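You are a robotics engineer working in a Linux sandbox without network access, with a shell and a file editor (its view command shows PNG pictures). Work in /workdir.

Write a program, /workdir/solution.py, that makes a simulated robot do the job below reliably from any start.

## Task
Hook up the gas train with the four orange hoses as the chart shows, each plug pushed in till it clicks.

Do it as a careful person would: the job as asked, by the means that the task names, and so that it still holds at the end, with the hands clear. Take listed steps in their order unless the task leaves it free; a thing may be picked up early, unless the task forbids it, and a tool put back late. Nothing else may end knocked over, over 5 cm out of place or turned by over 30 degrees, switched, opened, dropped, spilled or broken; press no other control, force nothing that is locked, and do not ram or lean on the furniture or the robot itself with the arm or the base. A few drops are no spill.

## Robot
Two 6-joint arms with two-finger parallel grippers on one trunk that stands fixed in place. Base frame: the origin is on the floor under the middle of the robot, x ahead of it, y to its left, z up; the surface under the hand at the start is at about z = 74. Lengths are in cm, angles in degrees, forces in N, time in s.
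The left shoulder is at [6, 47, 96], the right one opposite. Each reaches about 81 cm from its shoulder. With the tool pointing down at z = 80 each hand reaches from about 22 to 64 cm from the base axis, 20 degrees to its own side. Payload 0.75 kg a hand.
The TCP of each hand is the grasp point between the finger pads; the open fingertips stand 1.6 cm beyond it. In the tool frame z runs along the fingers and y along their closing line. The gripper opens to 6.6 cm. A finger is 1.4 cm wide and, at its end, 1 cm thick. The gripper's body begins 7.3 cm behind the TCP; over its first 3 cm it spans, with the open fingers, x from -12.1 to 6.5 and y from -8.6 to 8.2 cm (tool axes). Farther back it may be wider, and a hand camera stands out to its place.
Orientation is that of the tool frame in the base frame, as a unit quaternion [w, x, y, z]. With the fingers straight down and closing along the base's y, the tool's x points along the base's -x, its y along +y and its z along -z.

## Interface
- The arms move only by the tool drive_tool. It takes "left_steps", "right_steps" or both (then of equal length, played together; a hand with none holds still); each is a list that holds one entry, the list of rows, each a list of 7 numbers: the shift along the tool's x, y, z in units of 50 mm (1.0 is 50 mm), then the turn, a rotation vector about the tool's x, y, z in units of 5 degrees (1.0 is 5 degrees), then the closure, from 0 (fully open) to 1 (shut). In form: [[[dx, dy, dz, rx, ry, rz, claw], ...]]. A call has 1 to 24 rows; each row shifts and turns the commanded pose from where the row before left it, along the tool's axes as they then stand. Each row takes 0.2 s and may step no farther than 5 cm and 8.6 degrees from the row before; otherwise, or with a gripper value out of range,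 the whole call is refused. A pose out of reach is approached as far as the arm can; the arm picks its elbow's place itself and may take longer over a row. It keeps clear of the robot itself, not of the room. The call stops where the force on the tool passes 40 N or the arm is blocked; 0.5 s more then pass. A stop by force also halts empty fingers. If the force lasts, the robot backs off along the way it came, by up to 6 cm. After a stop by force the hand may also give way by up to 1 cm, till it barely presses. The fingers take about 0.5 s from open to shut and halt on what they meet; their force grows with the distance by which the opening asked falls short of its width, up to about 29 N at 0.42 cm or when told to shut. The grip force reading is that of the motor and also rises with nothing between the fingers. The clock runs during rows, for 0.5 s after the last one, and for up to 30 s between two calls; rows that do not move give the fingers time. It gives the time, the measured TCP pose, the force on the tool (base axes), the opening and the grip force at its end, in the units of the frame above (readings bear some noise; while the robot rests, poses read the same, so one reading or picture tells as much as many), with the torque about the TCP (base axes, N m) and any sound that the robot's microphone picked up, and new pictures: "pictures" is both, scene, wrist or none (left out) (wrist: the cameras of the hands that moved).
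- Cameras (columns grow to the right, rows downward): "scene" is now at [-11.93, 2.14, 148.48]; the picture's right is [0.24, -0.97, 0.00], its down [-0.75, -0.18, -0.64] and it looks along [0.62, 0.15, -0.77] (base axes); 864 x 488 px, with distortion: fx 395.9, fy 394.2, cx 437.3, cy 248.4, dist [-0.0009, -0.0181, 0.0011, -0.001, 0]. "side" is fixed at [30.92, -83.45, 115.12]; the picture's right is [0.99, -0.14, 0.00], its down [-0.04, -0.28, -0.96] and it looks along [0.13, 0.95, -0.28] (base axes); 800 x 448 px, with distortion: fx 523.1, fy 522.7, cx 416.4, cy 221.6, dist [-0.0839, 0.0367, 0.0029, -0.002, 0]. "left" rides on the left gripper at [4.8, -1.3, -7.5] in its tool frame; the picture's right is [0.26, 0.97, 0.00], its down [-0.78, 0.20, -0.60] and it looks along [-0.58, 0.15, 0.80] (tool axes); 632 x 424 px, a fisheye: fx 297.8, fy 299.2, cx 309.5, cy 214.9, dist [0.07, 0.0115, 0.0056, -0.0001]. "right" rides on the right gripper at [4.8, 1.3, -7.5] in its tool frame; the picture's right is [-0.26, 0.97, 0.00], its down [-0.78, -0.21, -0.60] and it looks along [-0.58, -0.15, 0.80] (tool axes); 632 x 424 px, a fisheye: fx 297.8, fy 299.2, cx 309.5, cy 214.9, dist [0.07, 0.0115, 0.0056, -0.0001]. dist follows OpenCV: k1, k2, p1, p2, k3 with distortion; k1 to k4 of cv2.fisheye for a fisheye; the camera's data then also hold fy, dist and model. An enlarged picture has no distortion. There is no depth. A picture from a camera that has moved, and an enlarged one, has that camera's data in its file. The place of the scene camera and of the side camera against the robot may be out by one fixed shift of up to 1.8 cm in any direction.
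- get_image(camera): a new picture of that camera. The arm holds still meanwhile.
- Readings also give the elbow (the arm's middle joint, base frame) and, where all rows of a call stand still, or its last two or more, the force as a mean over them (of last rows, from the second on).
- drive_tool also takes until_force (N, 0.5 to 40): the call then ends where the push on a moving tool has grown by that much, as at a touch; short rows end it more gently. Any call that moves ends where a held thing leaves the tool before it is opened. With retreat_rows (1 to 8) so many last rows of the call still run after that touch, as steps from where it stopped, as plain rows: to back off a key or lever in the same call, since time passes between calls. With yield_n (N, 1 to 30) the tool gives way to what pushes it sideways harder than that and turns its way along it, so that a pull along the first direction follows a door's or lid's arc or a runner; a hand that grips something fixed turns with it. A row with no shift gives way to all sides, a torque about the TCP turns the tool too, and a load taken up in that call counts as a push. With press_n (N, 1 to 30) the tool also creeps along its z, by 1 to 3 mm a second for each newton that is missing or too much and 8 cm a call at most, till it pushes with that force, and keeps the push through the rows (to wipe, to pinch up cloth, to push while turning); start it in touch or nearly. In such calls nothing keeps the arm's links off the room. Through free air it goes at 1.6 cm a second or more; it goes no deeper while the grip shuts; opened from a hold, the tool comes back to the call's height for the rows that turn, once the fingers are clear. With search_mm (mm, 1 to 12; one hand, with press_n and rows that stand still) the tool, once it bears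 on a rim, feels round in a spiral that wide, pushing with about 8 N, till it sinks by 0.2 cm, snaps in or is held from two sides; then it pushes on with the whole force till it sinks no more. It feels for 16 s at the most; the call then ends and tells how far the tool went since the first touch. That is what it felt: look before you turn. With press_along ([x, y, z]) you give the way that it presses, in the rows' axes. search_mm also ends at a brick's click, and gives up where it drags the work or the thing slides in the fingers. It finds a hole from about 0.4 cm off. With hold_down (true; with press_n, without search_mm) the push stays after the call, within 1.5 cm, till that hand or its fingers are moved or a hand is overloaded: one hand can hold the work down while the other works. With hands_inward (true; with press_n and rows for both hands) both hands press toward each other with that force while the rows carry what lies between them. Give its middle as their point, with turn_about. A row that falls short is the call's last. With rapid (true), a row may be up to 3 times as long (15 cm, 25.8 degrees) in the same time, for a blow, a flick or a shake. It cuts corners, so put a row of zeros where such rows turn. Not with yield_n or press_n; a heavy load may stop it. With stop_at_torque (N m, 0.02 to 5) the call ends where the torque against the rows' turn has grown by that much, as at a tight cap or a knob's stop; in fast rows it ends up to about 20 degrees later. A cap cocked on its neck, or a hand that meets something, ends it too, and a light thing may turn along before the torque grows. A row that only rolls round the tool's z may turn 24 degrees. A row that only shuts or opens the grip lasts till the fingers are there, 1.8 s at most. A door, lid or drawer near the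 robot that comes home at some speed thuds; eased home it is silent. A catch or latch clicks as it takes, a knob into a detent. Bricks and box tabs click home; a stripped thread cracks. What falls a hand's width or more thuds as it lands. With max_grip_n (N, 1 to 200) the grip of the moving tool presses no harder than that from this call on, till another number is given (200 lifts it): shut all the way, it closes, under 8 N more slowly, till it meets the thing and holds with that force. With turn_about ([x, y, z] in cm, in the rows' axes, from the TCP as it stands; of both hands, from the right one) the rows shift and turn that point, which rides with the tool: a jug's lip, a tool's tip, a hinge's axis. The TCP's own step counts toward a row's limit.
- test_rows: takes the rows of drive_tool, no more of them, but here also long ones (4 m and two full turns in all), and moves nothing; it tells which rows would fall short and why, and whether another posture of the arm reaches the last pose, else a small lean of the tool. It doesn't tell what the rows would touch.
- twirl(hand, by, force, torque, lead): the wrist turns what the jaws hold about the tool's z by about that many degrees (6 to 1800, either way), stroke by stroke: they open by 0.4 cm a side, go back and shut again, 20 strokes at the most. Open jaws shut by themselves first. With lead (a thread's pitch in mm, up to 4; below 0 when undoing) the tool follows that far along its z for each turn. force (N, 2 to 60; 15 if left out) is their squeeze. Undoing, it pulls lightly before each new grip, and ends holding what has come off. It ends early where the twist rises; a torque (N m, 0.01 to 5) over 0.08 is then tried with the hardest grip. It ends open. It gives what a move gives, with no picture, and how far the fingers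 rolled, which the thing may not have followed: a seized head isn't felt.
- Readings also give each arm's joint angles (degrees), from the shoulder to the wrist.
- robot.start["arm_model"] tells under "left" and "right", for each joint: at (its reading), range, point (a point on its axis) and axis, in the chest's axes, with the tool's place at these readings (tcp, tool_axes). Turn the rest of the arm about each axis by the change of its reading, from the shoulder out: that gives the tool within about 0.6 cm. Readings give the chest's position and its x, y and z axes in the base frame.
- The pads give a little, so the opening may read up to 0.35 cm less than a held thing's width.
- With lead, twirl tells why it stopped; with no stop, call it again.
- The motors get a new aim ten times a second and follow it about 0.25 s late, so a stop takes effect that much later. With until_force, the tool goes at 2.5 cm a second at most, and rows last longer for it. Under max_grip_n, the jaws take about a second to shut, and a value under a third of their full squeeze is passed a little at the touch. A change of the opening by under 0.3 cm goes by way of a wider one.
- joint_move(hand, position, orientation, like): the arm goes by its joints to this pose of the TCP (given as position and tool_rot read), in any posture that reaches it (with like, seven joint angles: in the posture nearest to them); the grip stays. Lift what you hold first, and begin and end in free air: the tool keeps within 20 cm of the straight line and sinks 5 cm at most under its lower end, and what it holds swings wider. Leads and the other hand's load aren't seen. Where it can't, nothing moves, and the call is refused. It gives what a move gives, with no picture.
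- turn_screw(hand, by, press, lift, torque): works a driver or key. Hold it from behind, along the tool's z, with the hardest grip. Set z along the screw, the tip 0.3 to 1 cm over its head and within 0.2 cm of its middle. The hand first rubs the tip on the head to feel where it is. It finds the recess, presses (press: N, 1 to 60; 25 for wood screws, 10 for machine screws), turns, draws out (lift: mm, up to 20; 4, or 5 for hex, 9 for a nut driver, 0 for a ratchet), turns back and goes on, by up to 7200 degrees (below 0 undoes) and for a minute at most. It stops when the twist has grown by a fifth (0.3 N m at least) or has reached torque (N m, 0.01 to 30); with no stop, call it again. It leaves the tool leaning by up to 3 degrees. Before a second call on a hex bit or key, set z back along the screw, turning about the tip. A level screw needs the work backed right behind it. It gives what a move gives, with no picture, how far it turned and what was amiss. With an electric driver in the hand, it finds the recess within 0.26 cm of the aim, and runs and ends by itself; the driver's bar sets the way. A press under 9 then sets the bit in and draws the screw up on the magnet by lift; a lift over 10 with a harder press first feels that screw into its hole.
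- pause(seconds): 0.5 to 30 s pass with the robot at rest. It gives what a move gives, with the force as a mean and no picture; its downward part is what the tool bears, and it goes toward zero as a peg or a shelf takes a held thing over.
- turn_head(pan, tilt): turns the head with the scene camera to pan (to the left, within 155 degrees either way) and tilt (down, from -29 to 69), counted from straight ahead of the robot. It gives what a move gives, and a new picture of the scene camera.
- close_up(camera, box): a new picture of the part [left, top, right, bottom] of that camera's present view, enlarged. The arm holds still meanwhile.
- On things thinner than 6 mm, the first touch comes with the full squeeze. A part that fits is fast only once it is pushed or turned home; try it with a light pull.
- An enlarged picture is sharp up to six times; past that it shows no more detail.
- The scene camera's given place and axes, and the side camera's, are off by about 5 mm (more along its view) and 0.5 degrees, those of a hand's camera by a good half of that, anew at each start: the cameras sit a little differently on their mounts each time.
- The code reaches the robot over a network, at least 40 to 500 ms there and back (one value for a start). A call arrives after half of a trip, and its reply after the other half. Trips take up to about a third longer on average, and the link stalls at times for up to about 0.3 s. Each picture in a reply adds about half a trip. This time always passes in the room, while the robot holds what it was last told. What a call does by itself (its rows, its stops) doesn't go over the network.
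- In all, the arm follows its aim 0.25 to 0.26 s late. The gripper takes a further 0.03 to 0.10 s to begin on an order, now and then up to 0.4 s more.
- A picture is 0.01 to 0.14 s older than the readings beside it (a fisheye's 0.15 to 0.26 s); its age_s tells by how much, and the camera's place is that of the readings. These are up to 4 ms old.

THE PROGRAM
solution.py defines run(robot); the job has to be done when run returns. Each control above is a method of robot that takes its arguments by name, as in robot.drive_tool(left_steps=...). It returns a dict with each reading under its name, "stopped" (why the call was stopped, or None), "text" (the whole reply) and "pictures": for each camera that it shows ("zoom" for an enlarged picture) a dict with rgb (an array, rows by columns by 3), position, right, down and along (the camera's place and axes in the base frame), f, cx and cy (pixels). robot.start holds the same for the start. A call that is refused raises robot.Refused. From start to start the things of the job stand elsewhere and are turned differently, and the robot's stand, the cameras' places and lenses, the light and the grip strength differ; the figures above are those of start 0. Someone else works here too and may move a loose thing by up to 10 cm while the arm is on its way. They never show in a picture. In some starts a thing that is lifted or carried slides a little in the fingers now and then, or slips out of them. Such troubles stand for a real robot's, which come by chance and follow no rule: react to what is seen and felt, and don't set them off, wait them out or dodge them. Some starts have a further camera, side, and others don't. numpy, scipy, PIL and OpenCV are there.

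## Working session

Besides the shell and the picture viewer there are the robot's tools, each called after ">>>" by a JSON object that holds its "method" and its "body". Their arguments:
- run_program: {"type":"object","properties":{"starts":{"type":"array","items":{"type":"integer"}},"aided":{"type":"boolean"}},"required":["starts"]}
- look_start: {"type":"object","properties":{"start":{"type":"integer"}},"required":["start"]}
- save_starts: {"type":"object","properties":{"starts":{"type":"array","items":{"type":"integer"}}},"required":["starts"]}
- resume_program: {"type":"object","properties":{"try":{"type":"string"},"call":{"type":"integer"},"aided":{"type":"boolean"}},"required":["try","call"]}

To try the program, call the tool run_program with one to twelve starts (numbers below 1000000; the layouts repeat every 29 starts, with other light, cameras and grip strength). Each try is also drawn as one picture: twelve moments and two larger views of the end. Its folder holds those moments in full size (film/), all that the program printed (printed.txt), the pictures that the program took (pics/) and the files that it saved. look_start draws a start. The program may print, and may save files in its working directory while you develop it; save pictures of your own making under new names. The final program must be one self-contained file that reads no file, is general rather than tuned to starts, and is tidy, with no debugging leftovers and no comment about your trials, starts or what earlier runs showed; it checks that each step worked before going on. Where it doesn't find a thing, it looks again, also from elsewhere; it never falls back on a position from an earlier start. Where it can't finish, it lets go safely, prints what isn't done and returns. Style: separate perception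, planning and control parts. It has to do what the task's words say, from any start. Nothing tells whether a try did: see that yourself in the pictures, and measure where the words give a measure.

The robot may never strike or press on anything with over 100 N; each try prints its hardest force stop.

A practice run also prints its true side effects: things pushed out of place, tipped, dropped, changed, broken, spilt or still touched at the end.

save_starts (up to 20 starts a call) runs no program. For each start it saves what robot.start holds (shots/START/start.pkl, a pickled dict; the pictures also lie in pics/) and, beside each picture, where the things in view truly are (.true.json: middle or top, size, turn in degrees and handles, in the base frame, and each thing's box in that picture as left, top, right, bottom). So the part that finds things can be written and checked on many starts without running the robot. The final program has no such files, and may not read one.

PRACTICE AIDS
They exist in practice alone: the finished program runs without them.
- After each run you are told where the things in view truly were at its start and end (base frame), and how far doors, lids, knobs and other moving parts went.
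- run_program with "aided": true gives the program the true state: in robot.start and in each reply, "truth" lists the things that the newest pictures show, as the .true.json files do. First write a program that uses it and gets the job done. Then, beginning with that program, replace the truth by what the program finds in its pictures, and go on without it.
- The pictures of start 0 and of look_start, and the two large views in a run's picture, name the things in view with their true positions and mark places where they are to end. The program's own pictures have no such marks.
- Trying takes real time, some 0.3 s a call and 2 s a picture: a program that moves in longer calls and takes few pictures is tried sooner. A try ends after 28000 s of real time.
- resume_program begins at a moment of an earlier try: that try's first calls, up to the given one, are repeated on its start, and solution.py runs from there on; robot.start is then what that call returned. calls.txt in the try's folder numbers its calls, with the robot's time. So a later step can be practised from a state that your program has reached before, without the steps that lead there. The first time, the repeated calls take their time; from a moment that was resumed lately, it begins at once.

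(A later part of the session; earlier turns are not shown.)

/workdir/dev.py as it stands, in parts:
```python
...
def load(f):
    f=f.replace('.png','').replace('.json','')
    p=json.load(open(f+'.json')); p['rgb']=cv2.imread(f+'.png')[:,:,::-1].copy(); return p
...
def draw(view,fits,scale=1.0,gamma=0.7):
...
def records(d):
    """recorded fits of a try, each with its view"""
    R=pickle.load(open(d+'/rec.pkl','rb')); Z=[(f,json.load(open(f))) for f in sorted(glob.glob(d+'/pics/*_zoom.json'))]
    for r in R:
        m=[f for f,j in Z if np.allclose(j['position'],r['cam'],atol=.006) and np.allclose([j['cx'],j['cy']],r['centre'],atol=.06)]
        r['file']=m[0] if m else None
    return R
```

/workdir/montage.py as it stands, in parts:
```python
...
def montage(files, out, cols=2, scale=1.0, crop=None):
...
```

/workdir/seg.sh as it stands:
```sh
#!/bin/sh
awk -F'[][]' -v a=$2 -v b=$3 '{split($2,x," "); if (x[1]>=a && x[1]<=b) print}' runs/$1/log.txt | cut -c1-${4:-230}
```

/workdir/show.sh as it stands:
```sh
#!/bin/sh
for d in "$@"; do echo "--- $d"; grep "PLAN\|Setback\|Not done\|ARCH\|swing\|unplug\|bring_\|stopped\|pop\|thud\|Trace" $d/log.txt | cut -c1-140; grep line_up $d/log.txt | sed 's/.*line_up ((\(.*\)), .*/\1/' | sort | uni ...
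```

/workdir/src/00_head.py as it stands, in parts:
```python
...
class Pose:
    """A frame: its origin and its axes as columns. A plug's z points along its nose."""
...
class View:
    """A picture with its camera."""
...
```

>>> {"method": "run_program", "body": {"starts": [121,126,130,131,132,135,119,125], "aided": false}}

```text
start 121: the program ran to its end; ended at 834 s after 414 calls; force stops 0; side effects: none; picture: runs/036_start121/film.png
truly, at the start (base frame, cm): orange hose middle [38.9, -1.9, 74.4]; hose plug middle [38.0, 13.5, 74.7], turned -177.0 degrees; hose plug middle [39.7, -17.4, 74.7], turned -177.0 degrees; orange hose middle [35.5, -12.4, 74.4]; hose plug middle [35.1, 3.1, 74.7], turned -178.0 degrees; hose plug middle [36.1, -27.9, 74.7], turned -178.0 degrees; orange hose middle [26.8, -0.1, 74.4]; hose plug middle [23.7, 15.1, 74.7], turned -171.0 degrees; hose plug middle [31.4, -14.9, 74.7], turned -160.0 degrees; orange hose middle [29.6, -20.3, 74.4]; hose plug middle [24.9, -5.5, 74.7], turned -163.0 degrees; hose plug middle [34.7, -34.9, 74.7], turned -161.0 degrees; ampoule case middle [33.5, 37.0, 74.9], turned -10.0 degrees
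truly, at the end (base frame, cm): orange hose middle [47.2, -12.1, 98.9]; hose plug middle [47.5, -9.0, 90.8], turned 13.0 degrees; hose plug middle [47.5, -17.0, 90.8], turned 121.0 degrees; orange hose middle [47.8, 9.6, 98.7]; hose plug middle [47.5, 16.0, 90.9], turned 60.0 degrees; hose plug middle [47.5, 3.0, 90.8], turned 8.0 degrees; orange hose middle [47.5, -24.6, 98.9]; hose plug middle [47.5, -20.9, 90.8], turned 0.0 degrees; hose plug middle [47.5, -30.1, 90.8], turned 111.0 degrees; orange hose middle [46.6, 0.9, 98.7]; hose plug middle [47.5, 7.0, 90.8], turned -119.0 degrees; hose plug middle [47.4, -5.0, 90.8], turned -3.0 degrees; ampoule case middle [33.5, 37.0, 74.9], turned -10.0 degrees; brown mailer right inner wall middle [34.8, 46.3, 74.1], turned to 0.0 degrees (shut 90.0, open 0.0); brown mailer right wall top middle [34.8, 49.5, 74.1], turned to 0.0 degrees (shut 90.0, open 0.0); brown mailer right front ear middle [26.6, 53.6, 74.1], turned to -0.0 degrees (shut 90.0, open 0.0)
truly, parts that move: brown mailer right inner wall turns from 90 (shut) to 0 (open) degrees: 0 at the start, 0 to 0 on the way, 0 at the end; brown mailer right wall top turns from 90 (shut) to 0 (open) degrees: 0 at the start, 0 to 0 on the way, 0 at the end; brown mailer right front ear turns from 90 (shut) to 0 (open) degrees: -0 at the start, -0 to -0 on the way, -0 at the end; brown mailer right outer wall turns from 90 (shut) to 0 (open) degrees: -0 at the start, -0 to -0 on the way, -0 at the end

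start 126: the program ran to its end; ended at 1393 s after 736 calls; force stops 0; side effects: none; picture: runs/036_start126/film.png
truly, at the start (base frame, cm): orange hose middle [39.7, 17.9, 74.4]; hose plug middle [40.1, 33.4, 74.7], turned 179.0 degrees; hose plug middle [39.4, 2.4, 74.7], turned 179.0 degrees; orange hose middle [34.9, 14.9, 74.4]; hose plug middle [34.2, 30.4, 74.7], turned -178.0 degrees; hose plug middle [35.6, -0.6, 74.7], turned -178.0 degrees; orange hose middle [37.0, 8.1, 74.4]; hose plug middle [36.0, 23.6, 74.7], turned -176.0 degrees; hose plug middle [37.9, -7.4, 74.7], turned -176.0 degrees; orange hose middle [23.5, 7.3, 74.4]; hose plug middle [23.9, 22.8, 74.7], turned 179.0 degrees; hose plug middle [23.1, -8.2, 74.7], turned 179.0 degrees; ampoule case middle [33.5, 52.0, 74.9], turned -10.0 degrees; brown mailer right inner wall middle [34.8, 61.3, 74.1], turned to 0.0 degrees (shut 90.0, open 0.0); brown mailer right wall top middle [34.8, 64.5, 74.1], turned to 0.0 degrees (shut 90.0, open 0.0)
truly, at the end (base frame, cm): orange hose middle [46.7, 23.8, 98.7]; hose plug middle [47.5, 31.0, 90.9], turned 71.0 degrees; hose plug middle [47.4, 18.0, 90.9], turned -108.0 degrees; orange hose middle [47.3, 15.5, 98.7]; hose plug middle [47.6, 22.0, 90.8], turned -113.0 degrees; hose plug middle [47.4, 10.0, 90.8], turned -6.0 degrees; orange hose middle [47.3, 2.6, 99.0]; hose plug middle [47.5, 6.0, 90.8], turned 6.0 degrees; hose plug middle [47.6, -2.1, 90.9], turned 119.0 degrees; orange hose middle [47.9, -10.9, 99.0]; hose plug middle [47.5, -6.0, 90.8], turned -72.0 degrees; hose plug middle [47.5, -15.0, 90.8], turned 132.0 degrees; ampoule case middle [33.5, 52.0, 74.9], turned -10.0 degrees; pressure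 plate middle [45.0, -51.0, 75.1], turned -90.0 degrees; brown mailer right inner wall middle [34.8, 61.3, 74.1], turned to 0.0 degrees (shut 90.0, open 0.0); brown mailer right wall top middle [34.8, 64.5, 74.1], turned to 0.0 degrees (shut 90.0, open 0.0)
truly, parts that move: brown mailer right inner wall turns from 90 (shut) to 0 (open) degrees: 0 at the start, 0 to 0 on the way, 0 at the end; brown mailer right wall top turns from 90 (shut) to 0 (open) degrees: 0 at the start, 0 to 0 on the way, 0 at the end; brown mailer right outer wall turns from 90 (shut) to 0 (open) degrees: -0 at the start, -0 to -0 on the way, -0 at the end; brown mailer right front ear turns from 90 (shut) to 0 (open) degrees: -0 at the start, -0 to -0 on the way, -0 at the end
[19] Setback: the fingers did not close on one hose
[150] Setback: the plug went out of sight
[491] Setback: the plug did not go into the blue port of the gas in
[519] Setback: a hose had to be moved first
[560] Setback: the fingers did not close on the plug
[604] Setback: the fingers did not close on the plug

start 130: the program ran to its end; ended at 792 s after 375 calls; force stops 0; side effects: none; picture: runs/036_start130/film.png
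truly, at the start (base frame, cm): orange hose middle [43.5, -4.2, 74.4]; hose plug middle [43.0, 11.3, 74.7], turned -178.0 degrees; hose plug middle [44.0, -19.7, 74.7], turned -178.0 degrees; orange hose middle [40.4, 6.3, 74.4]; hose plug middle [42.3, 21.7, 74.7], turned 173.0 degrees; hose plug middle [38.6, -9.1, 74.7], turned 173.0 degrees; orange hose middle [36.7, -3.9, 74.4]; hose plug middle [37.8, 11.6, 74.7], turned 172.0 degrees; hose plug middle [37.5, -19.3, 74.7], turned -174.0 degrees; orange hose middle [33.4, -21.1, 74.4]; hose plug middle [29.5, -6.1, 74.7], turned -167.0 degrees; hose plug middle [37.4, -36.0, 74.7], turned -166.0 degrees; ampoule case middle [38.5, 37.0, 74.9], turned -10.0 degrees
truly, at the end (base frame, cm): orange hose middle [52.3, -25.2, 98.9]; hose plug middle [52.4, -21.0, 90.8], turned 31.0 degrees; hose plug middle [52.5, -30.0, 90.8], turned 68.0 degrees; orange hose middle [51.8, -12.9, 99.1]; hose plug middle [52.4, -9.0, 90.9], turned 111.0 degrees; hose plug middle [52.6, -17.0, 90.8], turned 4.0 degrees; orange hose middle [52.2, 9.6, 98.7]; hose plug middle [52.4, 16.0, 90.9], turned 54.0 degrees; hose plug middle [52.5, 3.0, 90.8], turned 111.0 degrees; orange hose middle [52.3, 0.7, 98.8]; hose plug middle [52.5, 7.0, 90.9], turned -111.0 degrees; hose plug middle [52.5, -5.0, 90.8], turned -19.0 degrees; ampoule case middle [38.5, 37.0, 74.9], turned -10.0 degrees; brown mailer right front ear middle [31.6, 53.7, 74.1], turned to -0.0 degrees (shut 90.0, open 0.0); brown mailer right inner wall middle [39.7, 46.4, 74.1], turned to 0.0 degrees (shut 90.0, open 0.0); brown mailer right wall top middle [39.7, 49.5, 74.1], turned to 0.0 degrees (shut 90.0, open 0.0)
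truly, parts that move: brown mailer right front ear turns from 90 (shut) to 0 (open) degrees: -0 at the start, -0 to -0 on the way, -0 at the end; brown mailer right inner wall turns from 90 (shut) to 0 (open) degrees: 0 at the start, 0 to 0 on the way, 0 at the end; brown mailer right wall top turns from 90 (shut) to 0 (open) degrees: 0 at the start, 0 to 0 on the way, 0 at the end; brown mailer right back ear turns from 90 (shut) to 0 (open) degrees: 0 at the start, 0 to 0 on the way, 0 at the end; brown mailer right outer wall turns from 90 (shut) to 0 (open) degrees: -0 at the start, -0 to -0 on the way, -0 at the end

start 131: the program ran to its end; ended at 1075 s after 544 calls; force stops 0; side effects: none; picture: runs/036_start131/film.png
truly, at the start (base frame, cm): orange hose middle [45.4, 12.8, 74.4]; hose plug middle [45.3, 28.3, 74.7], turned -180.0 degrees; hose plug middle [45.6, -2.7, 74.7], turned -180.0 degrees; orange hose middle [40.6, 13.9, 74.4]; hose plug middle [41.2, 29.4, 74.7], turned 178.0 degrees; hose plug middle [40.0, -1.6, 74.7], turned 178.0 degrees; orange hose middle [37.8, -6.9, 74.4]; hose plug middle [39.4, 8.6, 74.7], turned 171.0 degrees; hose plug middle [38.1, -22.2, 74.7], turned -174.0 degrees; orange hose middle [33.1, 4.8, 74.4]; hose plug middle [35.3, 20.2, 74.7], turned 172.0 degrees; hose plug middle [31.3, -10.5, 74.7], turned 174.0 degrees; ampoule case middle [38.5, 47.0, 74.9], turned -10.0 degrees
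truly, at the end (base frame, cm): orange hose middle [51.9, 19.3, 98.6]; hose plug middle [52.5, 26.0, 90.8], turned -2.0 degrees; hose plug middle [52.5, 13.0, 90.9], turned -63.0 degrees; orange hose middle [52.2, -2.9, 99.1]; hose plug middle [52.5, 1.1, 91.0], turned 73.0 degrees; hose plug middle [52.5, -7.0, 90.8], turned 21.0 degrees; orange hose middle [52.2, -15.0, 98.9]; hose plug middle [52.5, -11.0, 90.8], turned 25.0 degrees; hose plug middle [52.5, -20.0, 90.8], turned 116.0 degrees; orange hose middle [52.6, 11.1, 98.8]; hose plug middle [52.5, 17.0, 90.9], turned 60.0 degrees; hose plug middle [52.6, 5.0, 90.8], turned 2.0 degrees; ampoule case middle [38.5, 47.0, 74.9], turned -10.0 degrees; brown mailer right inner wall middle [39.8, 56.3, 74.1], turned to 0.0 degrees (shut 90.0, open 0.0); brown mailer right wall top middle [39.8, 59.5, 74.1], turned to 0.0 degrees (shut 90.0, open 0.0); brown mailer right front ear middle [31.6, 63.6, 74.1], turned to -0.0 degrees (shut 90.0, open 0.0)
truly, parts that move: brown mailer right inner wall turns from 90 (shut) to 0 (open) degrees: 0 at the start, 0 to 0 on the way, 0 at the end; brown mailer right wall top turns from 90 (shut) to 0 (open) degrees: 0 at the start, 0 to 0 on the way, 0 at the end; brown mailer right front ear turns from 90 (shut) to 0 (open) degrees: -0 at the start, -0 to -0 on the way, -0 at the end; brown mailer right outer wall turns from 90 (shut) to 0 (open) degrees: -0 at the start, -0 to -0 on the way, -0 at the end
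[339] Setback: the hand met something
[501] Setback: the plug could not be lined up with the white port of the trap

start 132: the program ran to its end; ended at 990 s after 497 calls; force stops 0; side effects: none; picture: runs/036_start132/film.png
truly, at the start (base frame, cm): orange hose middle [36.4, 11.7, 74.7]; hose plug middle [33.9, 27.0, 74.8], turned -173.0 degrees; hose plug middle [38.0, -3.8, 74.8], turned -179.0 degrees; orange hose middle [37.0, 11.6, 75.0]; hose plug middle [40.8, 26.6, 74.8], turned 165.0 degrees; hose plug middle [33.2, -3.4, 74.8], turned 166.0 degrees; orange hose middle [30.2, -1.4, 74.4]; hose plug middle [31.0, 14.1, 74.7], turned 177.0 degrees; hose plug middle [29.4, -16.9, 74.7], turned 177.0 degrees; orange hose middle [23.0, -5.9, 74.4]; hose plug middle [22.7, 9.6, 74.7], turned -179.0 degrees; hose plug middle [23.4, -21.4, 74.7], turned -179.0 degrees; ampoule case middle [33.5, 47.0, 74.9], turned -10.0 degrees
truly, at the end (base frame, cm): orange hose middle [47.1, -2.0, 99.0]; hose plug middle [47.4, 1.0, 90.8], turned 5.0 degrees; hose plug middle [47.6, -7.1, 91.0], turned 136.0 degrees; orange hose middle [47.2, -14.9, 99.1]; hose plug middle [47.5, -11.0, 91.0], turned 103.0 degrees; hose plug middle [47.5, -20.1, 90.9], turned -33.0 degrees; orange hose middle [47.6, 11.9, 98.7]; hose plug middle [47.4, 17.0, 90.8], turned -1.0 degrees; hose plug middle [47.5, 5.0, 90.9], turned 113.0 degrees; orange hose middle [47.3, 19.1, 98.7]; hose plug middle [47.5, 26.0, 90.9], turned -117.0 degrees; hose plug middle [47.5, 13.0, 90.8], turned 16.0 degrees; ampoule case middle [33.5, 47.0, 74.9], turned -10.0 degrees; brown mailer right inner wall middle [34.8, 56.3, 74.1], turned to 0.0 degrees (shut 90.0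, open 0.0); brown mailer right wall top middle [34.8, 59.5, 74.1], turned to 0.0 degrees (shut 90.0, open 0.0); brown mailer right front ear middle [26.6, 63.6, 74.1], turned to -0.0 degrees (shut 90.0, open 0.0)
truly, parts that move: brown mailer right inner wall turns from 90 (shut) to 0 (open) degrees: 0 at the start, 0 to 0 on the way, 0 at the end; brown mailer right wall top turns from 90 (shut) to 0 (open) degrees: 0 at the start, 0 to 0 on the way, 0 at the end; brown mailer right front ear turns from 90 (shut) to 0 (open) degrees: -0 at the start, -0 to -0 on the way, -0 at the end
[356] Setback: the fingers did not close on one hose
[396] Setback: stopped in row 10 (right hand): the held thing left the tool; the commanded pose

start 135: the program ran to its end; ended at 752 s after 398 calls; force stops 0; side effects: none; picture: runs/036_start135/film.png
truly, at the start (base frame, cm): orange hose middle [38.9, 7.0, 74.4]; hose plug middle [38.9, 22.5, 74.7], turned -180.0 degrees; hose plug middle [39.0, -8.5, 74.7], turned -180.0 degrees; orange hose middle [35.5, 0.5, 74.4]; hose plug middle [33.6, 15.9, 74.7], turned -173.0 degrees; hose plug middle [37.4, -14.9, 74.7], turned -173.0 degrees; orange hose middle [26.6, -0.3, 74.4]; hose plug middle [23.3, 14.8, 74.7], turned -168.0 degrees; hose plug middle [29.9, -15.5, 74.7], turned -168.0 degrees; orange hose middle [29.2, -15.9, 74.4]; hose plug middle [25.1, -1.0, 74.7], turned -165.0 degrees; hose plug middle [33.4, -30.8, 74.7], turned -164.0 degrees; ampoule case middle [33.5, 42.0, 74.9], turned -10.0 degrees
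truly, at the end (base frame, cm): orange hose middle [47.5, -19.8, 98.9]; hose plug middle [47.5, -16.0, 90.8], turned 8.0 degrees; hose plug middle [47.6, -25.0, 90.8], turned 119.0 degrees; orange hose middle [48.0, 14.7, 98.7]; hose plug middle [47.5, 21.0, 90.9], turned 59.0 degrees; hose plug middle [47.5, 8.0, 90.8], turned -31.0 degrees; orange hose middle [46.5, 6.7, 98.7]; hose plug middle [47.5, 12.0, 90.8], turned 142.0 degrees; hose plug middle [47.4, 0.0, 90.8], turned 80.0 degrees; orange hose middle [47.5, -8.6, 99.0]; hose plug middle [47.6, -4.0, 90.8], turned -102.0 degrees; hose plug middle [47.5, -12.0, 90.8], turned -28.0 degrees; ampoule case middle [33.5, 42.0, 74.9], turned -10.0 degrees; brown mailer right inner wall middle [34.8, 51.3, 74.1], turned to 0.0 degrees (shut 90.0, open 0.0); brown mailer right wall top middle [34.8, 54.5, 74.1], turned to 0.0 degrees (shut 90.0, open 0.0); brown mailer right front ear middle [26.6, 58.6, 74.1], turned to -0.0 degrees (shut 90.0, open 0.0)
truly, parts that move: brown mailer right inner wall turns from 90 (shut) to 0 (open) degrees: 0 at the start, 0 to 0 on the way, 0 at the end; brown mailer right wall top turns from 90 (shut) to 0 (open) degrees: 0 at the start, 0 to 0 on the way, 0 at the end; brown mailer right front ear turns from 90 (shut) to 0 (open) degrees: -0 at the start, -0 to -0 on the way, -0 at the end; brown mailer right outer wall turns from 90 (shut) to 0 (open) degrees: -0 at the start, -0 to -0 on the way, -0 at the end
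[107] Setback: the hose is no longer where it lay

start 119: the program ran to its end; ended at 1080 s after 593 calls; force stops 0; side effects: none; picture: runs/036_start119/film.png
truly, at the start (base frame, cm): orange hose middle [44.3, 11.5, 74.4]; hose plug middle [45.2, 27.0, 74.7], turned 177.0 degrees; hose plug middle [43.4, -4.0, 74.7], turned 177.0 degrees; orange hose middle [39.1, 3.2, 74.4]; hose plug middle [39.0, 18.7, 74.7], turned -179.0 degrees; hose plug middle [39.4, -12.3, 74.7], turned -179.0 degrees; orange hose middle [34.0, 5.2, 74.4]; hose plug middle [33.3, 20.7, 74.7], turned -178.0 degrees; hose plug middle [34.6, -10.2, 74.7], turned -178.0 degrees; orange hose middle [28.5, 5.8, 74.4]; hose plug middle [29.2, 21.3, 74.7], turned 178.0 degrees; hose plug middle [27.9, -9.6, 74.7], turned 178.0 degrees; ampoule case middle [38.5, 47.0, 74.9], turned -10.0 degrees
truly, at the end (base frame, cm): orange hose middle [52.3, -1.8, 98.9]; hose plug middle [52.4, 1.0, 90.8], turned -53.0 degrees; hose plug middle [52.5, -7.0, 90.8], turned 125.0 degrees; orange hose middle [52.2, -15.1, 99.0]; hose plug middle [52.5, -11.0, 90.8], turned 65.0 degrees; hose plug middle [52.5, -20.0, 90.8], turned -9.0 degrees; orange hose middle [52.7, 11.8, 98.7]; hose plug middle [52.5, 17.0, 90.8], turned -18.0 degrees; hose plug middle [52.5, 5.0, 90.8], turned 120.0 degrees; orange hose middle [52.3, 18.8, 98.6]; hose plug middle [52.5, 26.0, 90.8], turned -104.0 degrees; hose plug middle [52.5, 13.0, 90.8], turned 50.0 degrees; ampoule case middle [38.5, 47.0, 74.9], turned -10.0 degrees; brown mailer right inner wall middle [39.7, 56.4, 74.1], turned to 0.0 degrees (shut 90.0, open 0.0); brown mailer right wall top middle [39.7, 59.5, 74.1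], turned to 0.0 degrees (shut 90.0, open 0.0); brown mailer right front ear middle [31.6, 63.7, 74.1], turned to -0.0 degrees (shut 90.0, open 0.0)
truly, parts that move: brown mailer right inner wall turns from 90 (shut) to 0 (open) degrees: 0 at the start, 0 to 0 on the way, 0 at the end; brown mailer right wall top turns from 90 (shut) to 0 (open) degrees: 0 at the start, 0 to 0 on the way, 0 at the end; brown mailer right front ear turns from 90 (shut) to 0 (open) degrees: -0 at the start, -0 to -0 on the way, -0 at the end; brown mailer right outer wall turns from 90 (shut) to 0 (open) degrees: -0 at the start, -0 to -0 on the way, -0 at the end
[112] Setback: the plug did not go into the white port of the washer
[318] Setback: the fingers did not close on one hose
[340] Setback: the fingers did not close on one hose
[353] Setback: the hose is no longer where it lay
[368] Setback: the hose is no longer where it lay
[383] Setback: the hose is no longer where it lay
[403] Setback: the fingers did not close on one hose

start 125: the program ran to its end; ended at 767 s after 381 calls; force stops 0; side effects: none; picture: runs/036_start125/film.png
truly, at the start (base frame, cm): orange hose middle [37.3, 16.7, 74.4]; hose plug middle [37.7, 32.2, 74.7], turned 179.0 degrees; hose plug middle [37.0, 1.2, 74.7], turned 179.0 degrees; orange hose middle [34.3, 8.6, 74.4]; hose plug middle [35.2, 24.1, 74.7], turned 177.0 degrees; hose plug middle [33.5, -6.9, 74.7], turned 177.0 degrees; orange hose middle [31.5, 2.0, 74.4]; hose plug middle [30.8, 17.5, 74.7], turned -177.0 degrees; hose plug middle [32.3, -13.4, 74.7], turned -177.0 degrees; orange hose middle [26.5, 0.9, 74.4]; hose plug middle [27.1, 16.4, 74.7], turned 178.0 degrees; hose plug middle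 [26.0, -14.6, 74.7], turned 178.0 degrees; ampoule case middle [33.5, 52.0, 74.9], turned -10.0 degrees
truly, at the end (base frame, cm): orange hose middle [47.2, 24.3, 98.7]; hose plug middle [47.5, 31.0, 90.8], turned 5.0 degrees; hose plug middle [47.5, 18.0, 90.9], turned -50.0 degrees; orange hose middle [47.2, 2.3, 99.0]; hose plug middle [47.5, 6.0, 90.8], turned 60.0 degrees; hose plug middle [47.5, -2.0, 90.8], turned -2.0 degrees; orange hose middle [47.2, -9.8, 98.9]; hose plug middle [47.5, -6.0, 90.8], turned 63.0 degrees; hose plug middle [47.6, -15.0, 90.8], turned 125.0 degrees; orange hose middle [47.4, 15.7, 98.7]; hose plug middle [47.5, 22.0, 90.8], turned -118.0 degrees; hose plug middle [47.5, 10.0, 90.8], turned -53.0 degrees; ampoule case middle [33.5, 52.0, 74.9], turned -10.0 degrees; pressure plate middle [45.0, -51.0, 75.1], turned -90.0 degrees; brown mailer right inner wall middle [34.8, 61.3, 74.1], turned to 0.0 degrees (shut 90.0, open 0.0); brown mailer right wall top middle [34.8, 64.5, 74.1], turned to 0.0 degrees (shut 90.0, open 0.0)
truly, parts that move: brown mailer right inner wall turns from 90 (shut) to 0 (open) degrees: 0 at the start, 0 to 0 on the way, 0 at the end; brown mailer right wall top turns from 90 (shut) to 0 (open) degrees: 0 at the start, 0 to 0 on the way, 0 at the end; brown mailer right outer wall turns from 90 (shut) to 0 (open) degrees: -0 at the start, -0 to -0 on the way, -0 at the end; brown mailer right front ear turns from 90 (shut) to 0 (open) degrees: -0 at the start, -0 to -0 on the way, -0 at the end
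```

```bash
cd /workdir; ./show.sh runs/036_start126 runs/036_start131 runs/036_start132 runs/036_start119 runs/036_start135; ./seg.sh 036_start132 385 412 250
```

```text
--- runs/036_start126
[  3     5s] PLAN (4, 5) right heading 15 arch 132.0 pinch [33.22 19.9  74.37] long 17.5 hd -88 tip 0 lean 0 open 1.9 cpu 6.0
[ 19    39s] Setback: the fingers did not close on one hose
[ 25    49s] PLAN (4, 5) right heading 15 arch 132.0 pinch [35.5  16.34 74.37] long 20.5 hd -76 tip 0 lean 8 open 1.9 cpu 6.5
[ 76   158s] ARCH 159
[123   247s] PLAN (6, 7) right heading 10 arch 132.0 pinch [33.68 25.92 74.37] long 23.5 hd -97 tip 0 lean 0 open 2.8 cpu 4.1
[150   301s] Setback: the plug went out of sight
[163   336s] PLAN (1, 3) left heading 0 arch -125.0 pinch [32.71  2.84 74.37] long 23.5 hd 104 tip 0 lean -8 open 2.8 cpu 2.5
[220   446s] ARCH -141
[253   507s] PLAN (6, 7) right heading 10 arch 132.0 pinch [23.98 20.3  74.37] long 25.5 hd -98 tip 0 lean -20 open 2.8 cpu 4.2
[312   627s] ARCH 117
[345   696s] PLAN (0, 2) left heading 5 arch -120.0 pinch [39.56  7.76 74.37] long 25.5 hd 100 tip 15 lean -26 open 2.2 cpu 2.4
[491   942s] Setback: the plug did not go into the blue port of the gas in
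[519   991s] Setback: a hose had to be moved first
[528  1013s] PLAN (0, 2) left heading 5 arch -120.0 pinch [32.4   3.45 74.37] long 23.5 hd 101 tip 0 lean -8 open 2.8 cpu 1.1
[560  1078s] Setback: the fingers did not close on the plug
[573  1106s] PLAN (0, 2) left heading 5 arch -120.0 pinch [31.81 -9.58 74.37] long 23.5 hd 84 tip 0 lean 0 open 2.8 cpu 0.9
[604  1166s] Setback: the fingers did not close on the plug
[617  1195s] PLAN (0, 2) left heading 5 arch -120.0 pinch [ 31.71 -11.74  74.37] long 24.5 hd 86 tip 0 lean -8 open 2.8 cpu 0.9
[700  1330s] ARCH -117
      1 -0.22, 0.0;      1 0.0, 0.0;      1 0.22, -0.15;      9 0.22, 0.0;      1 0.22, 0.15;      3 0.44, 0.0;      1 0.66, 0.0;
--- runs/036_start131
[  3     5s] PLAN (1, 3) right heading 20 arch 132.0 pinch [33.3  14.51 74.37] long 23.5 hd -106 tip 0 lean 0 open 2.8 cpu 3.6
[ 59   118s] ARCH 111
[ 59   118s] == swing_forward [3, 'left', -10, 20]
[ 77   158s] ARCH 129
[111   218s] PLAN (4, 5) right heading 10 arch 132.0 pinch [40.63 21.45 74.37] long 21.5 hd -96 tip 0 lean 0 open 2.8 cpu 3.7
[167   326s] ARCH 105
[167   326s] == swing_forward [5, 'right', -15, 20]
[187   370s] ARCH 138
[223   438s] PLAN (6, 7) right heading 0 arch 125.0 pinch [39.19  2.88 74.37] long 23.5 hd -89 tip 0 lean 0 open 2.8 cpu 2.6
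[278   540s] ARCH 159
[312   606s] PLAN (0, 2) left heading 5 arch -120.0 pinch [45.98  1.3  74.37] long 25.5 hd 103 tip 0 lean -26 open 1.9 cpu 2.5
[339   661s] Setback: the hand met something
[352   688s] PLAN (0, 2) left heading 5 arch -120.0 pinch [37.52 -8.78 74.37] long 23.5 hd 110 tip 0 lean 0 open 2.8 cpu 1.7
[408   793s] ARCH -93
[408   793s] == swing_forward [0, 'left', 40, -5]
[431   846s] ARCH -132
[501   997s] Setback: the plug could not be lined up with the white port of the trap
[510  1014s] ARCH -126
      9 0.22, 0.0;      1 0.44, 0.0;
--- runs/036_start132
[  3     5s] PLAN (1, 3) right heading 20 arch 132.0 pinch [32.03  7.34 74.37] long 23.5 hd -82 tip 0 lean 0 open 2.8 cpu 4.7
[ 56   116s] ARCH 165
[ 56   116s] == swing_forward [3, 'left', 30, -5]
[ 76   165s] ARCH 141
[109   229s] PLAN (4, 5) right heading 15 arch 132.0 pinch [33.22 20.33 74.37] long 23.5 hd -67 tip 0 lean 8 open 2.8 cpu 4.3
[166   340s] ARCH 144
[241   473s] PLAN (6, 7) right heading 5 arch 130.0 pinch [38.87 20.78 74.37] long 23.5 hd -103 tip 0 lean 20 open 1.9 cpu 4.4
[296   587s] ARCH 123
[339   673s] PLAN (0, 2) left heading 0 arch -125.0 pinch [ 21.12 -18.38  74.37] long 25.5 hd 88 tip 0 lean 26 open 2.8 cpu 2.4
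[356   700s] Setback: the fingers did not close on one hose
[362   711s] PLAN (0, 2) right heading 30 arch 132.0 pinch [20.8   4.31 74.37] long 25.5 hd -94 tip 15 lean -26 open 2.8 cpu 2.9
[396   789s]     l [ 22.44   7.25 104.05] F[-1  4 -3] w0.54 q[ 74  -2 102 -16  56  32] | r [42.22 -6.43 91.56] F[-2 -4  2] w0.0 q[  58   22 
[396   789s] Setback: stopped in row 10 (right hand): the held thing left the tool; the commanded pose is now the measured one
[409   819s] PLAN (0, 2) left heading 0 arch -125.0 pinch [28.28 -9.46 74.37] long 23.5 hd 86 tip 0 lean 8 open 2.8 cpu 1.8
[465   927s] ARCH -147
      1 0.0, 0.0;      1 0.22, -0.15;      8 0.22, 0.0;      1 0.22, 0.15;      1 0.44, 0.0;
--- runs/036_start119
[  3     5s] PLAN (4, 5) left heading -15 arch -132.0 pinch [29.15 -3.44 74.37] long 22.5 hd 84 tip 0 lean 0 open 2.8 cpu 3.9
[112   200s] Setback: the plug did not go into the white port of the washer
[122   222s] PLAN (1, 3) right heading 20 arch 132.0 pinch [32.38 13.31 74.37] long 22.5 hd -77 tip 0 lean 0 open 2.0 cpu 2.8
[174   319s] ARCH 141
[207   381s] PLAN (4, 5) right heading 10 arch 132.0 pinch [43.21 20.54 74.37] long 23.5 hd -85 tip 0 lean 20 open 1.9 cpu 3.7
[272   504s] ARCH 126
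[304   568s] PLAN (0, 2) left heading 5 arch -120.0 pinch [ 36.94 -11.05  74.37] long 24.5 hd 74 tip 0 lean 0 open 1.9 cpu 1.9
[318   591s] Setback: the fingers did not close on one hose
[324   600s] PLAN (0, 2) left heading 5 arch -120.0 pinch [ 36.99 -10.04  74.37] long 23.5 hd 73 tip 0 lean -8 open 1.9 cpu 2.0
[340   628s] Setback: the fingers did not close on one hose
[346   637s] PLAN (0, 2) left heading 5 arch -120.0 pinch [ 35.35 -12.81  74.37] long 25.5 hd 70 tip 0 lean 8 open 1.9 cpu 0.7
[353   650s] Setback: the hose is no longer where it lay
[359   658s] PLAN (0, 2) left heading 5 arch -120.0 pinch [ 35.31 -12.77  74.37] long 25.5 hd 70 tip 0 lean -13 open 1.9 cpu 0.8
[368   672s] Setback: the hose is no longer where it lay
[374   682s] PLAN (0, 2) left heading 5 arch -120.0 pinch [ 35.66 -11.85  74.37] long 24.5 hd 68 tip 0 lean 13 open 1.9 cpu 1.0
[383   696s] Setback: the hose is no longer where it lay
[389   704s] PLAN (0, 2) left heading 5 arch -120.0 pinch [ 35.61 -11.81  74.37] long 24.5 hd 67 tip 0 lean 0 open 1.9 cpu 1.0
[403   726s] Setback: the fingers did not close on one hose
[409   734s] PLAN (0, 2) left heading 5 arch -120.0 pinch [36.47 -9.99 74.37] long 22.5 hd 66 tip 0 lean -8 open 1.9 cpu 0.8
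[469   849s] ARCH -120
[505   918s] PLAN (6, 7) right heading 0 arch 125.0 pinch [38.07 10.22 74.37] long 22.5 hd -95 tip 0 lean 0 open 2.8 cpu 1.4
[558  1014s] ARCH 117
      1 -0.22, 0.0;      1 0.0, 0.0;      1 0.22, -0.15;      9 0.22, 0.0;      1 0.22, 0.15;      1 0.44, 0.0;      1 0.66, 0.0;
--- runs/036_start135
[  3     4s] PLAN (0, 2) right heading 20 arch 132.0 pinch [32.85  9.49 74.37] long 23.5 hd -91 tip 0 lean 0 open 2.8 cpu 3.4
[ 64   123s] ARCH 114
[100   186s] PLAN (4, 5) left heading -20 arch -132.0 pinch [ 31.04 -25.41  74.37] long 23.5 hd 100 tip 0 lean 0 open 2.8 cpu 2.2
[107   200s] Setback: the hose is no longer where it lay
[113   210s] PLAN (4, 5) left heading -20 arch -132.0 pinch [ 30.7  -23.78  74.37] long 21.5 hd 101 tip 0 lean 8 open 2.8 cpu 4.2
[184   345s] ARCH -150
[218   407s] PLAN (1, 3) left heading -10 arch -132.0 pinch [ 28.14 -12.31  74.37] long 25.5 hd 111 tip 0 lean 8 open 2.8 cpu 3.1
[274   514s] ARCH -150
[308   581s] PLAN (6, 7) right heading 0 arch 125.0 pinch [37.8  15.51 74.37] long 22.5 hd -79 tip 0 lean 13 open 2.8 cpu 2.7
[363   685s] ARCH 141
      8 0.22, 0.0;      2 0.44, 0.0;
[385   759s] PlugFinder find None 
[386   759s] PlugFinder find [45.48 -4.28 92.25] [ 0.02  0.05 -1.  ] s0.52 d[ 6.11 -0.38 -0.43] 
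[387   768s]     r [44.07 -3.79 92.96] F[-10  -6   4] w5.0 q[  55   24  104 -106   21  122] 
[388   768s] PlugFinder find [45.41 -4.71 91.37] [ 0.11  0.04 -0.99] s0.46 d[-0.07 -0.44 -0.88] 
[389   772s]     r [44.11 -4.22 92.47] F[-11  -4   6] w4.93 q[  56   24  107 -120   25  133] 
[390   772s] PlugFinder find [45.43 -4.55 91.29] [-0.06  0.   -1.  ] s0.51 d[ 0.02  0.17 -0.09] 
[391   777s]     r [44.42 -4.23 92.5 ] F[-12  -3   9] w4.91 q[  55   24  105 -112   23  127] 
[392   777s] PlugFinder find [45.39 -4.62 91.31] [ 0.24  0.12 -0.96] s0.45 d[-0.04 -0.07  0.03] 
[393   782s]     r [44.24 -4.21 92.2 ] F[-12  -1  11] w4.84 q[  56   25  107 -123   27  137] 
[394   782s] PlugFinder find [45.32 -4.52 91.25] [-0.13 -0.03 -0.99] s0.51 d[-0.07  0.1  -0.06] 
[395   787s]     r [44.79 -4.5  91.89] F[-7  4  8] w1.54 q[  55   26  107 -124   26  139] 
[396   789s]     l [ 22.44   7.25 104.05] F[-1  4 -3] w0.54 q[ 74  -2 102 -16  56  32] | r [42.22 -6.43 91.56] F[-2 -4  2] w0.0 q[  58   22  112 -112   29  130] ['stopped in row 10 (right hand): the held thing left the tool; the commanded pose is now
[396   789s] Setback: stopped in row 10 (right hand): the held thing left the tool; the commanded pose is now the measured one
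[396   789s] == recover [1]
[397   791s]     r [42.3  -6.33 91.53] F[-4 -4  2] w2.71 q[  58   22  112 -113   29  131] 
[398   792s]     r [37.28 -9.04 94.5 ] F[ 4  5 -2] w2.71 q[  62   11  122 -106   32  127] 
[399   798s]     r [ 28.14 -42.96 103.16] F[ 1  1 -2] w2.71 q[  9 -25 120   1  85   9] 
[400   799s]     r [ 27.74 -43.07 103.22] F[ 0  0 -3] w2.71 q[ 10 -25 120   0  87  10] 
[401   800s]     l [ 22.46   7.19 105.71] F[ 0  0 -4] w0.54 q[ 74  -2  98 -15  60  31] 
[402   804s]     l [29.27  4.11 97.44] F[-5  4 -1] w0.54 q[ 55  11  97  22  48 -45] 
[403   809s]     l [29.73 12.85 78.11] F[ 0 -1  3] w0.54 q[ 50  25 116  22  27 -57] 
[404   811s]     l [29.71 12.91 77.99] F[0 0 2] w2.63 q[ 50  25 116  22  27 -57] 
[405   812s]     l [29.46 15.01 83.97] F[ 3 -5 -2] w2.63 q[ 48  15 118  18  37 -54] 
[406   817s]     l [ 28.34  42.5  103.89] F[ 3 -1  0] w2.63 q[ 10 -25 118   2  87   9] 
[407   818s]     l [ 28.05  43.05 103.7 ] F[4 1 2] w2.63 q[ 10 -25 119   0  87  10] 
[409   819s] OPEN [0, 2]
[409   819s] == begin_link []
[409   819s] find_hoses [([[28.0, 15.3], [28.2, -15.3]], 0.04)]
[409   819s] PLAN (0, 2) left heading 0 arch -125.0 pinch [28.28 -9.46 74.37] long 23.5 hd 86 tip 0 lean 8 open 2.8 cpu 1.8
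[409   819s] == pinch_hose []
[410   827s]     r [ 30.22 -16.39  91.4 ] F[-5 -4  0] w2.79 q[ 48  15  98   7  72 -39] 
[411   828s]     r [ 30.22 -15.92  89.47] F[1 1 3] w2.79 q[ 49  17 100   7  68 -39] 
[412   828s] shift_from (array([3.85, 0.02, 0.  ]), [array([ 32.07, -15.28])])
```

View /workdir/runs/036_start132/film.png

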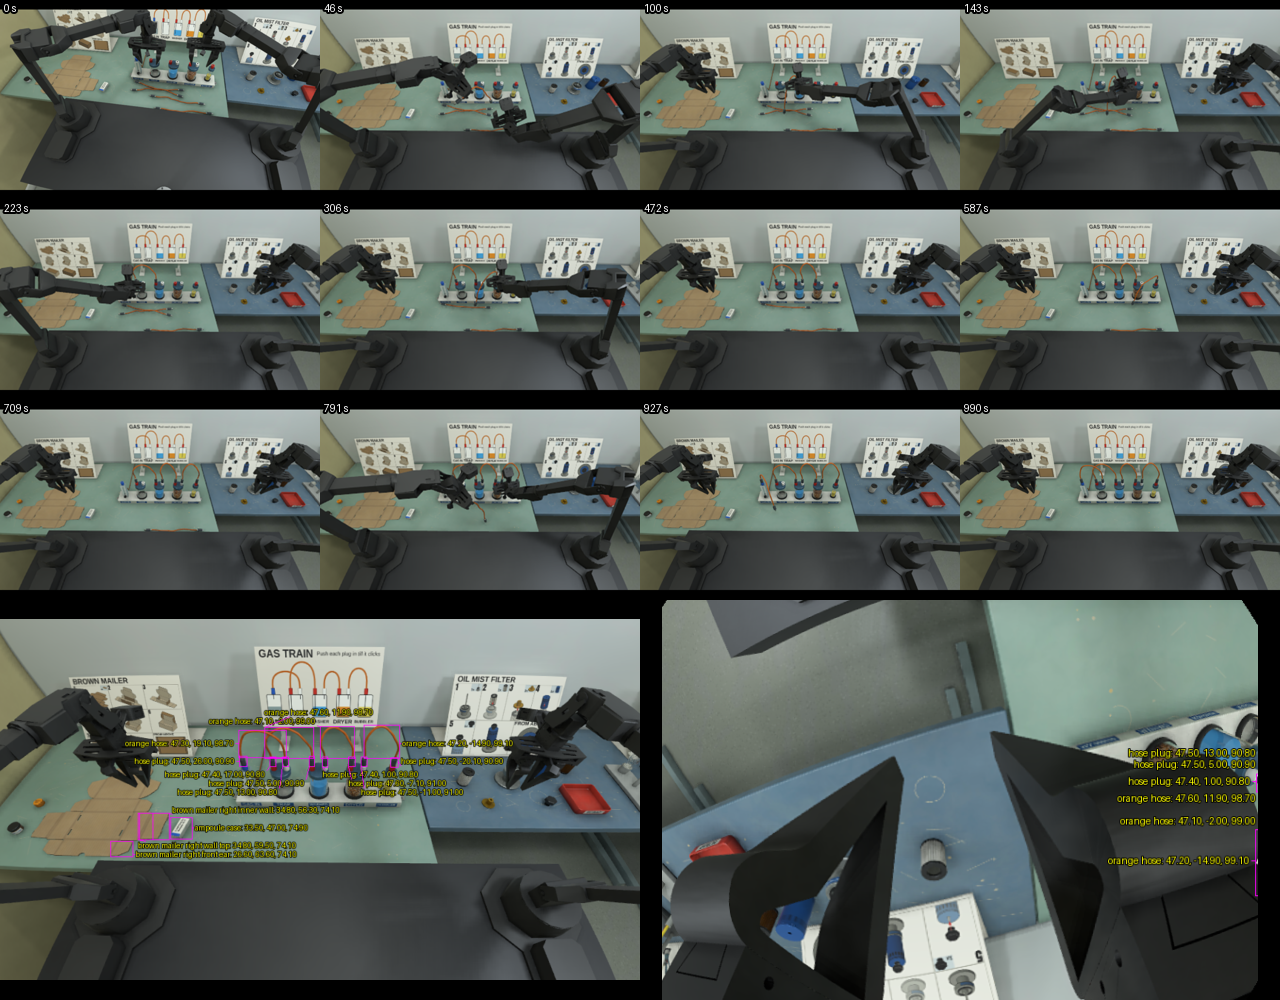

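```bash
cd /workdir && ./seg.sh 036_start132 376 387 200; cat montage.py; cat > vr.py <<'EOF'
# vr.py RUN from to [cols] [scale]: recorded fits drawn on their pictures
from dev import *
import os
d='runs/'+sys.argv[1]; a,b=int(sys.argv[2]),int(sys.argv[3]); ims={}
if os.path.exists('v/a.png'): os.remove('v/a.png')
for r in records(d):
    if a<=r['n']<=b and r['file']:
        ims.setdefault(r['n'],[r['file'],[]])[1].append((plug_outline if r['cls']=='PlugFinder' else port_outline, r['res'] and Pose(*r['res'][:2])))
step=int(sys.argv[6]) if len(sys.argv)>6 else 1
out=[]
for n,(f,fits) in list(ims.items())[::step]:
    im=draw(View(load(f)),fits); k=520/max(im.shape[:2]); im=cv2.resize(im,None,fx=k,fy=k,interpolation=cv2.INTER_AREA)
    cv2.putText(im,str(n),(5,25),0,0.8,(0,255,255),2); out.append(im)
montage(out,'v/a.png',int(sys.argv[4]) if len(sys.argv)>4 else 3,float(sys.argv[5]) if len(sys.argv)>5 else 1.0)
EOF
python3 vr.py 036_start132 380 388
```

```text
[376   734s]     l [23.48  5.98 76.61] F[ 0  4 11] w2.74 q[ 54  40  96  37  55 -60] 
[377   736s]     l [23.34  5.92 76.17] F[2 0 4] w0.59 q[ 54  40  96  37  55 -61] 
[378   738s]     l [24.33  7.34 78.77] F[ 0  0 -4] w0.56 q[ 52  37  96  34  60 -60] 
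[378   738s] == hand_over []
[379   743s]     l [ 23.11   6.09 108.  ] F[ 1  0 -3] w0.57 q[ 72   0  90 -12  66  21] 
[380   745s]     l [ 22.9    6.59 110.33] F[ 0  0 -3] w0.57 q[ 73  -2  88 -14  68  27] 
[380   745s] == spot_hanging_plug [30]
[381   750s]     r [20.86 -8.96 94.51] F[0 2 3] w6.59 q[ 92   6 128 -83  54 117] 
[382   752s]     r [21.42 -7.37 92.96] F[-1 -5  1] w6.59 q[ 91  11 126 -85  53 118] 
[383   752s] PlugFinder find [39.37 -3.89 92.68] [-0.22  0.06 -0.97] s0.36 d[ 7.7  -0.39  3.68] 
[383   752s] == take_plug [30]
[384   759s]     r [35.44 -5.98 95.56] F[-2 -4  2] w5.0 q[ 65  11 115 -83  28 104] 
[385   759s] PlugFinder find None 
[386   759s] PlugFinder find [45.48 -4.28 92.25] [ 0.02  0.05 -1.  ] s0.52 d[ 6.11 -0.38 -0.43] 
[387   768s]     r [44.07 -3.79 92.96] F[-10  -6   4] w5.0 q[  55   24  104 -106   21  122] 
import sys, cv2, numpy as np
def montage(files, out, cols=2, scale=1.0, crop=None):
    ims=[]
    for f in files:
        im=cv2.imread(f) if isinstance(f,str) else f
        if crop: im=im[crop[1]:crop[3],crop[0]:crop[2]]
        im=cv2.resize(im,None,fx=scale,fy=scale,interpolation=cv2.INTER_CUBIC if scale>1 else cv2.INTER_AREA)
        if isinstance(f,str): cv2.putText(im,f[-30:],(3,14),0,0.45,(0,255,255),1)
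        ims.append(im)
    h=max(i.shape[0] for i in ims); w=max(i.shape[1] for i in ims)
    rows=(len(ims)+cols-1)//cols
    M=np.zeros((rows*h,cols*w,3),np.uint8)
    for k,im in enumerate(ims):
        M[k//cols*h:k//cols*h+im.shape[0],k%cols*w:k%cols*w+im.shape[1]]=im
    cv2.imwrite(out,M)
if __name__=='__main__':
    montage(sys.argv[4:],sys.argv[1],int(sys.argv[2]),float(sys.argv[3]))
```

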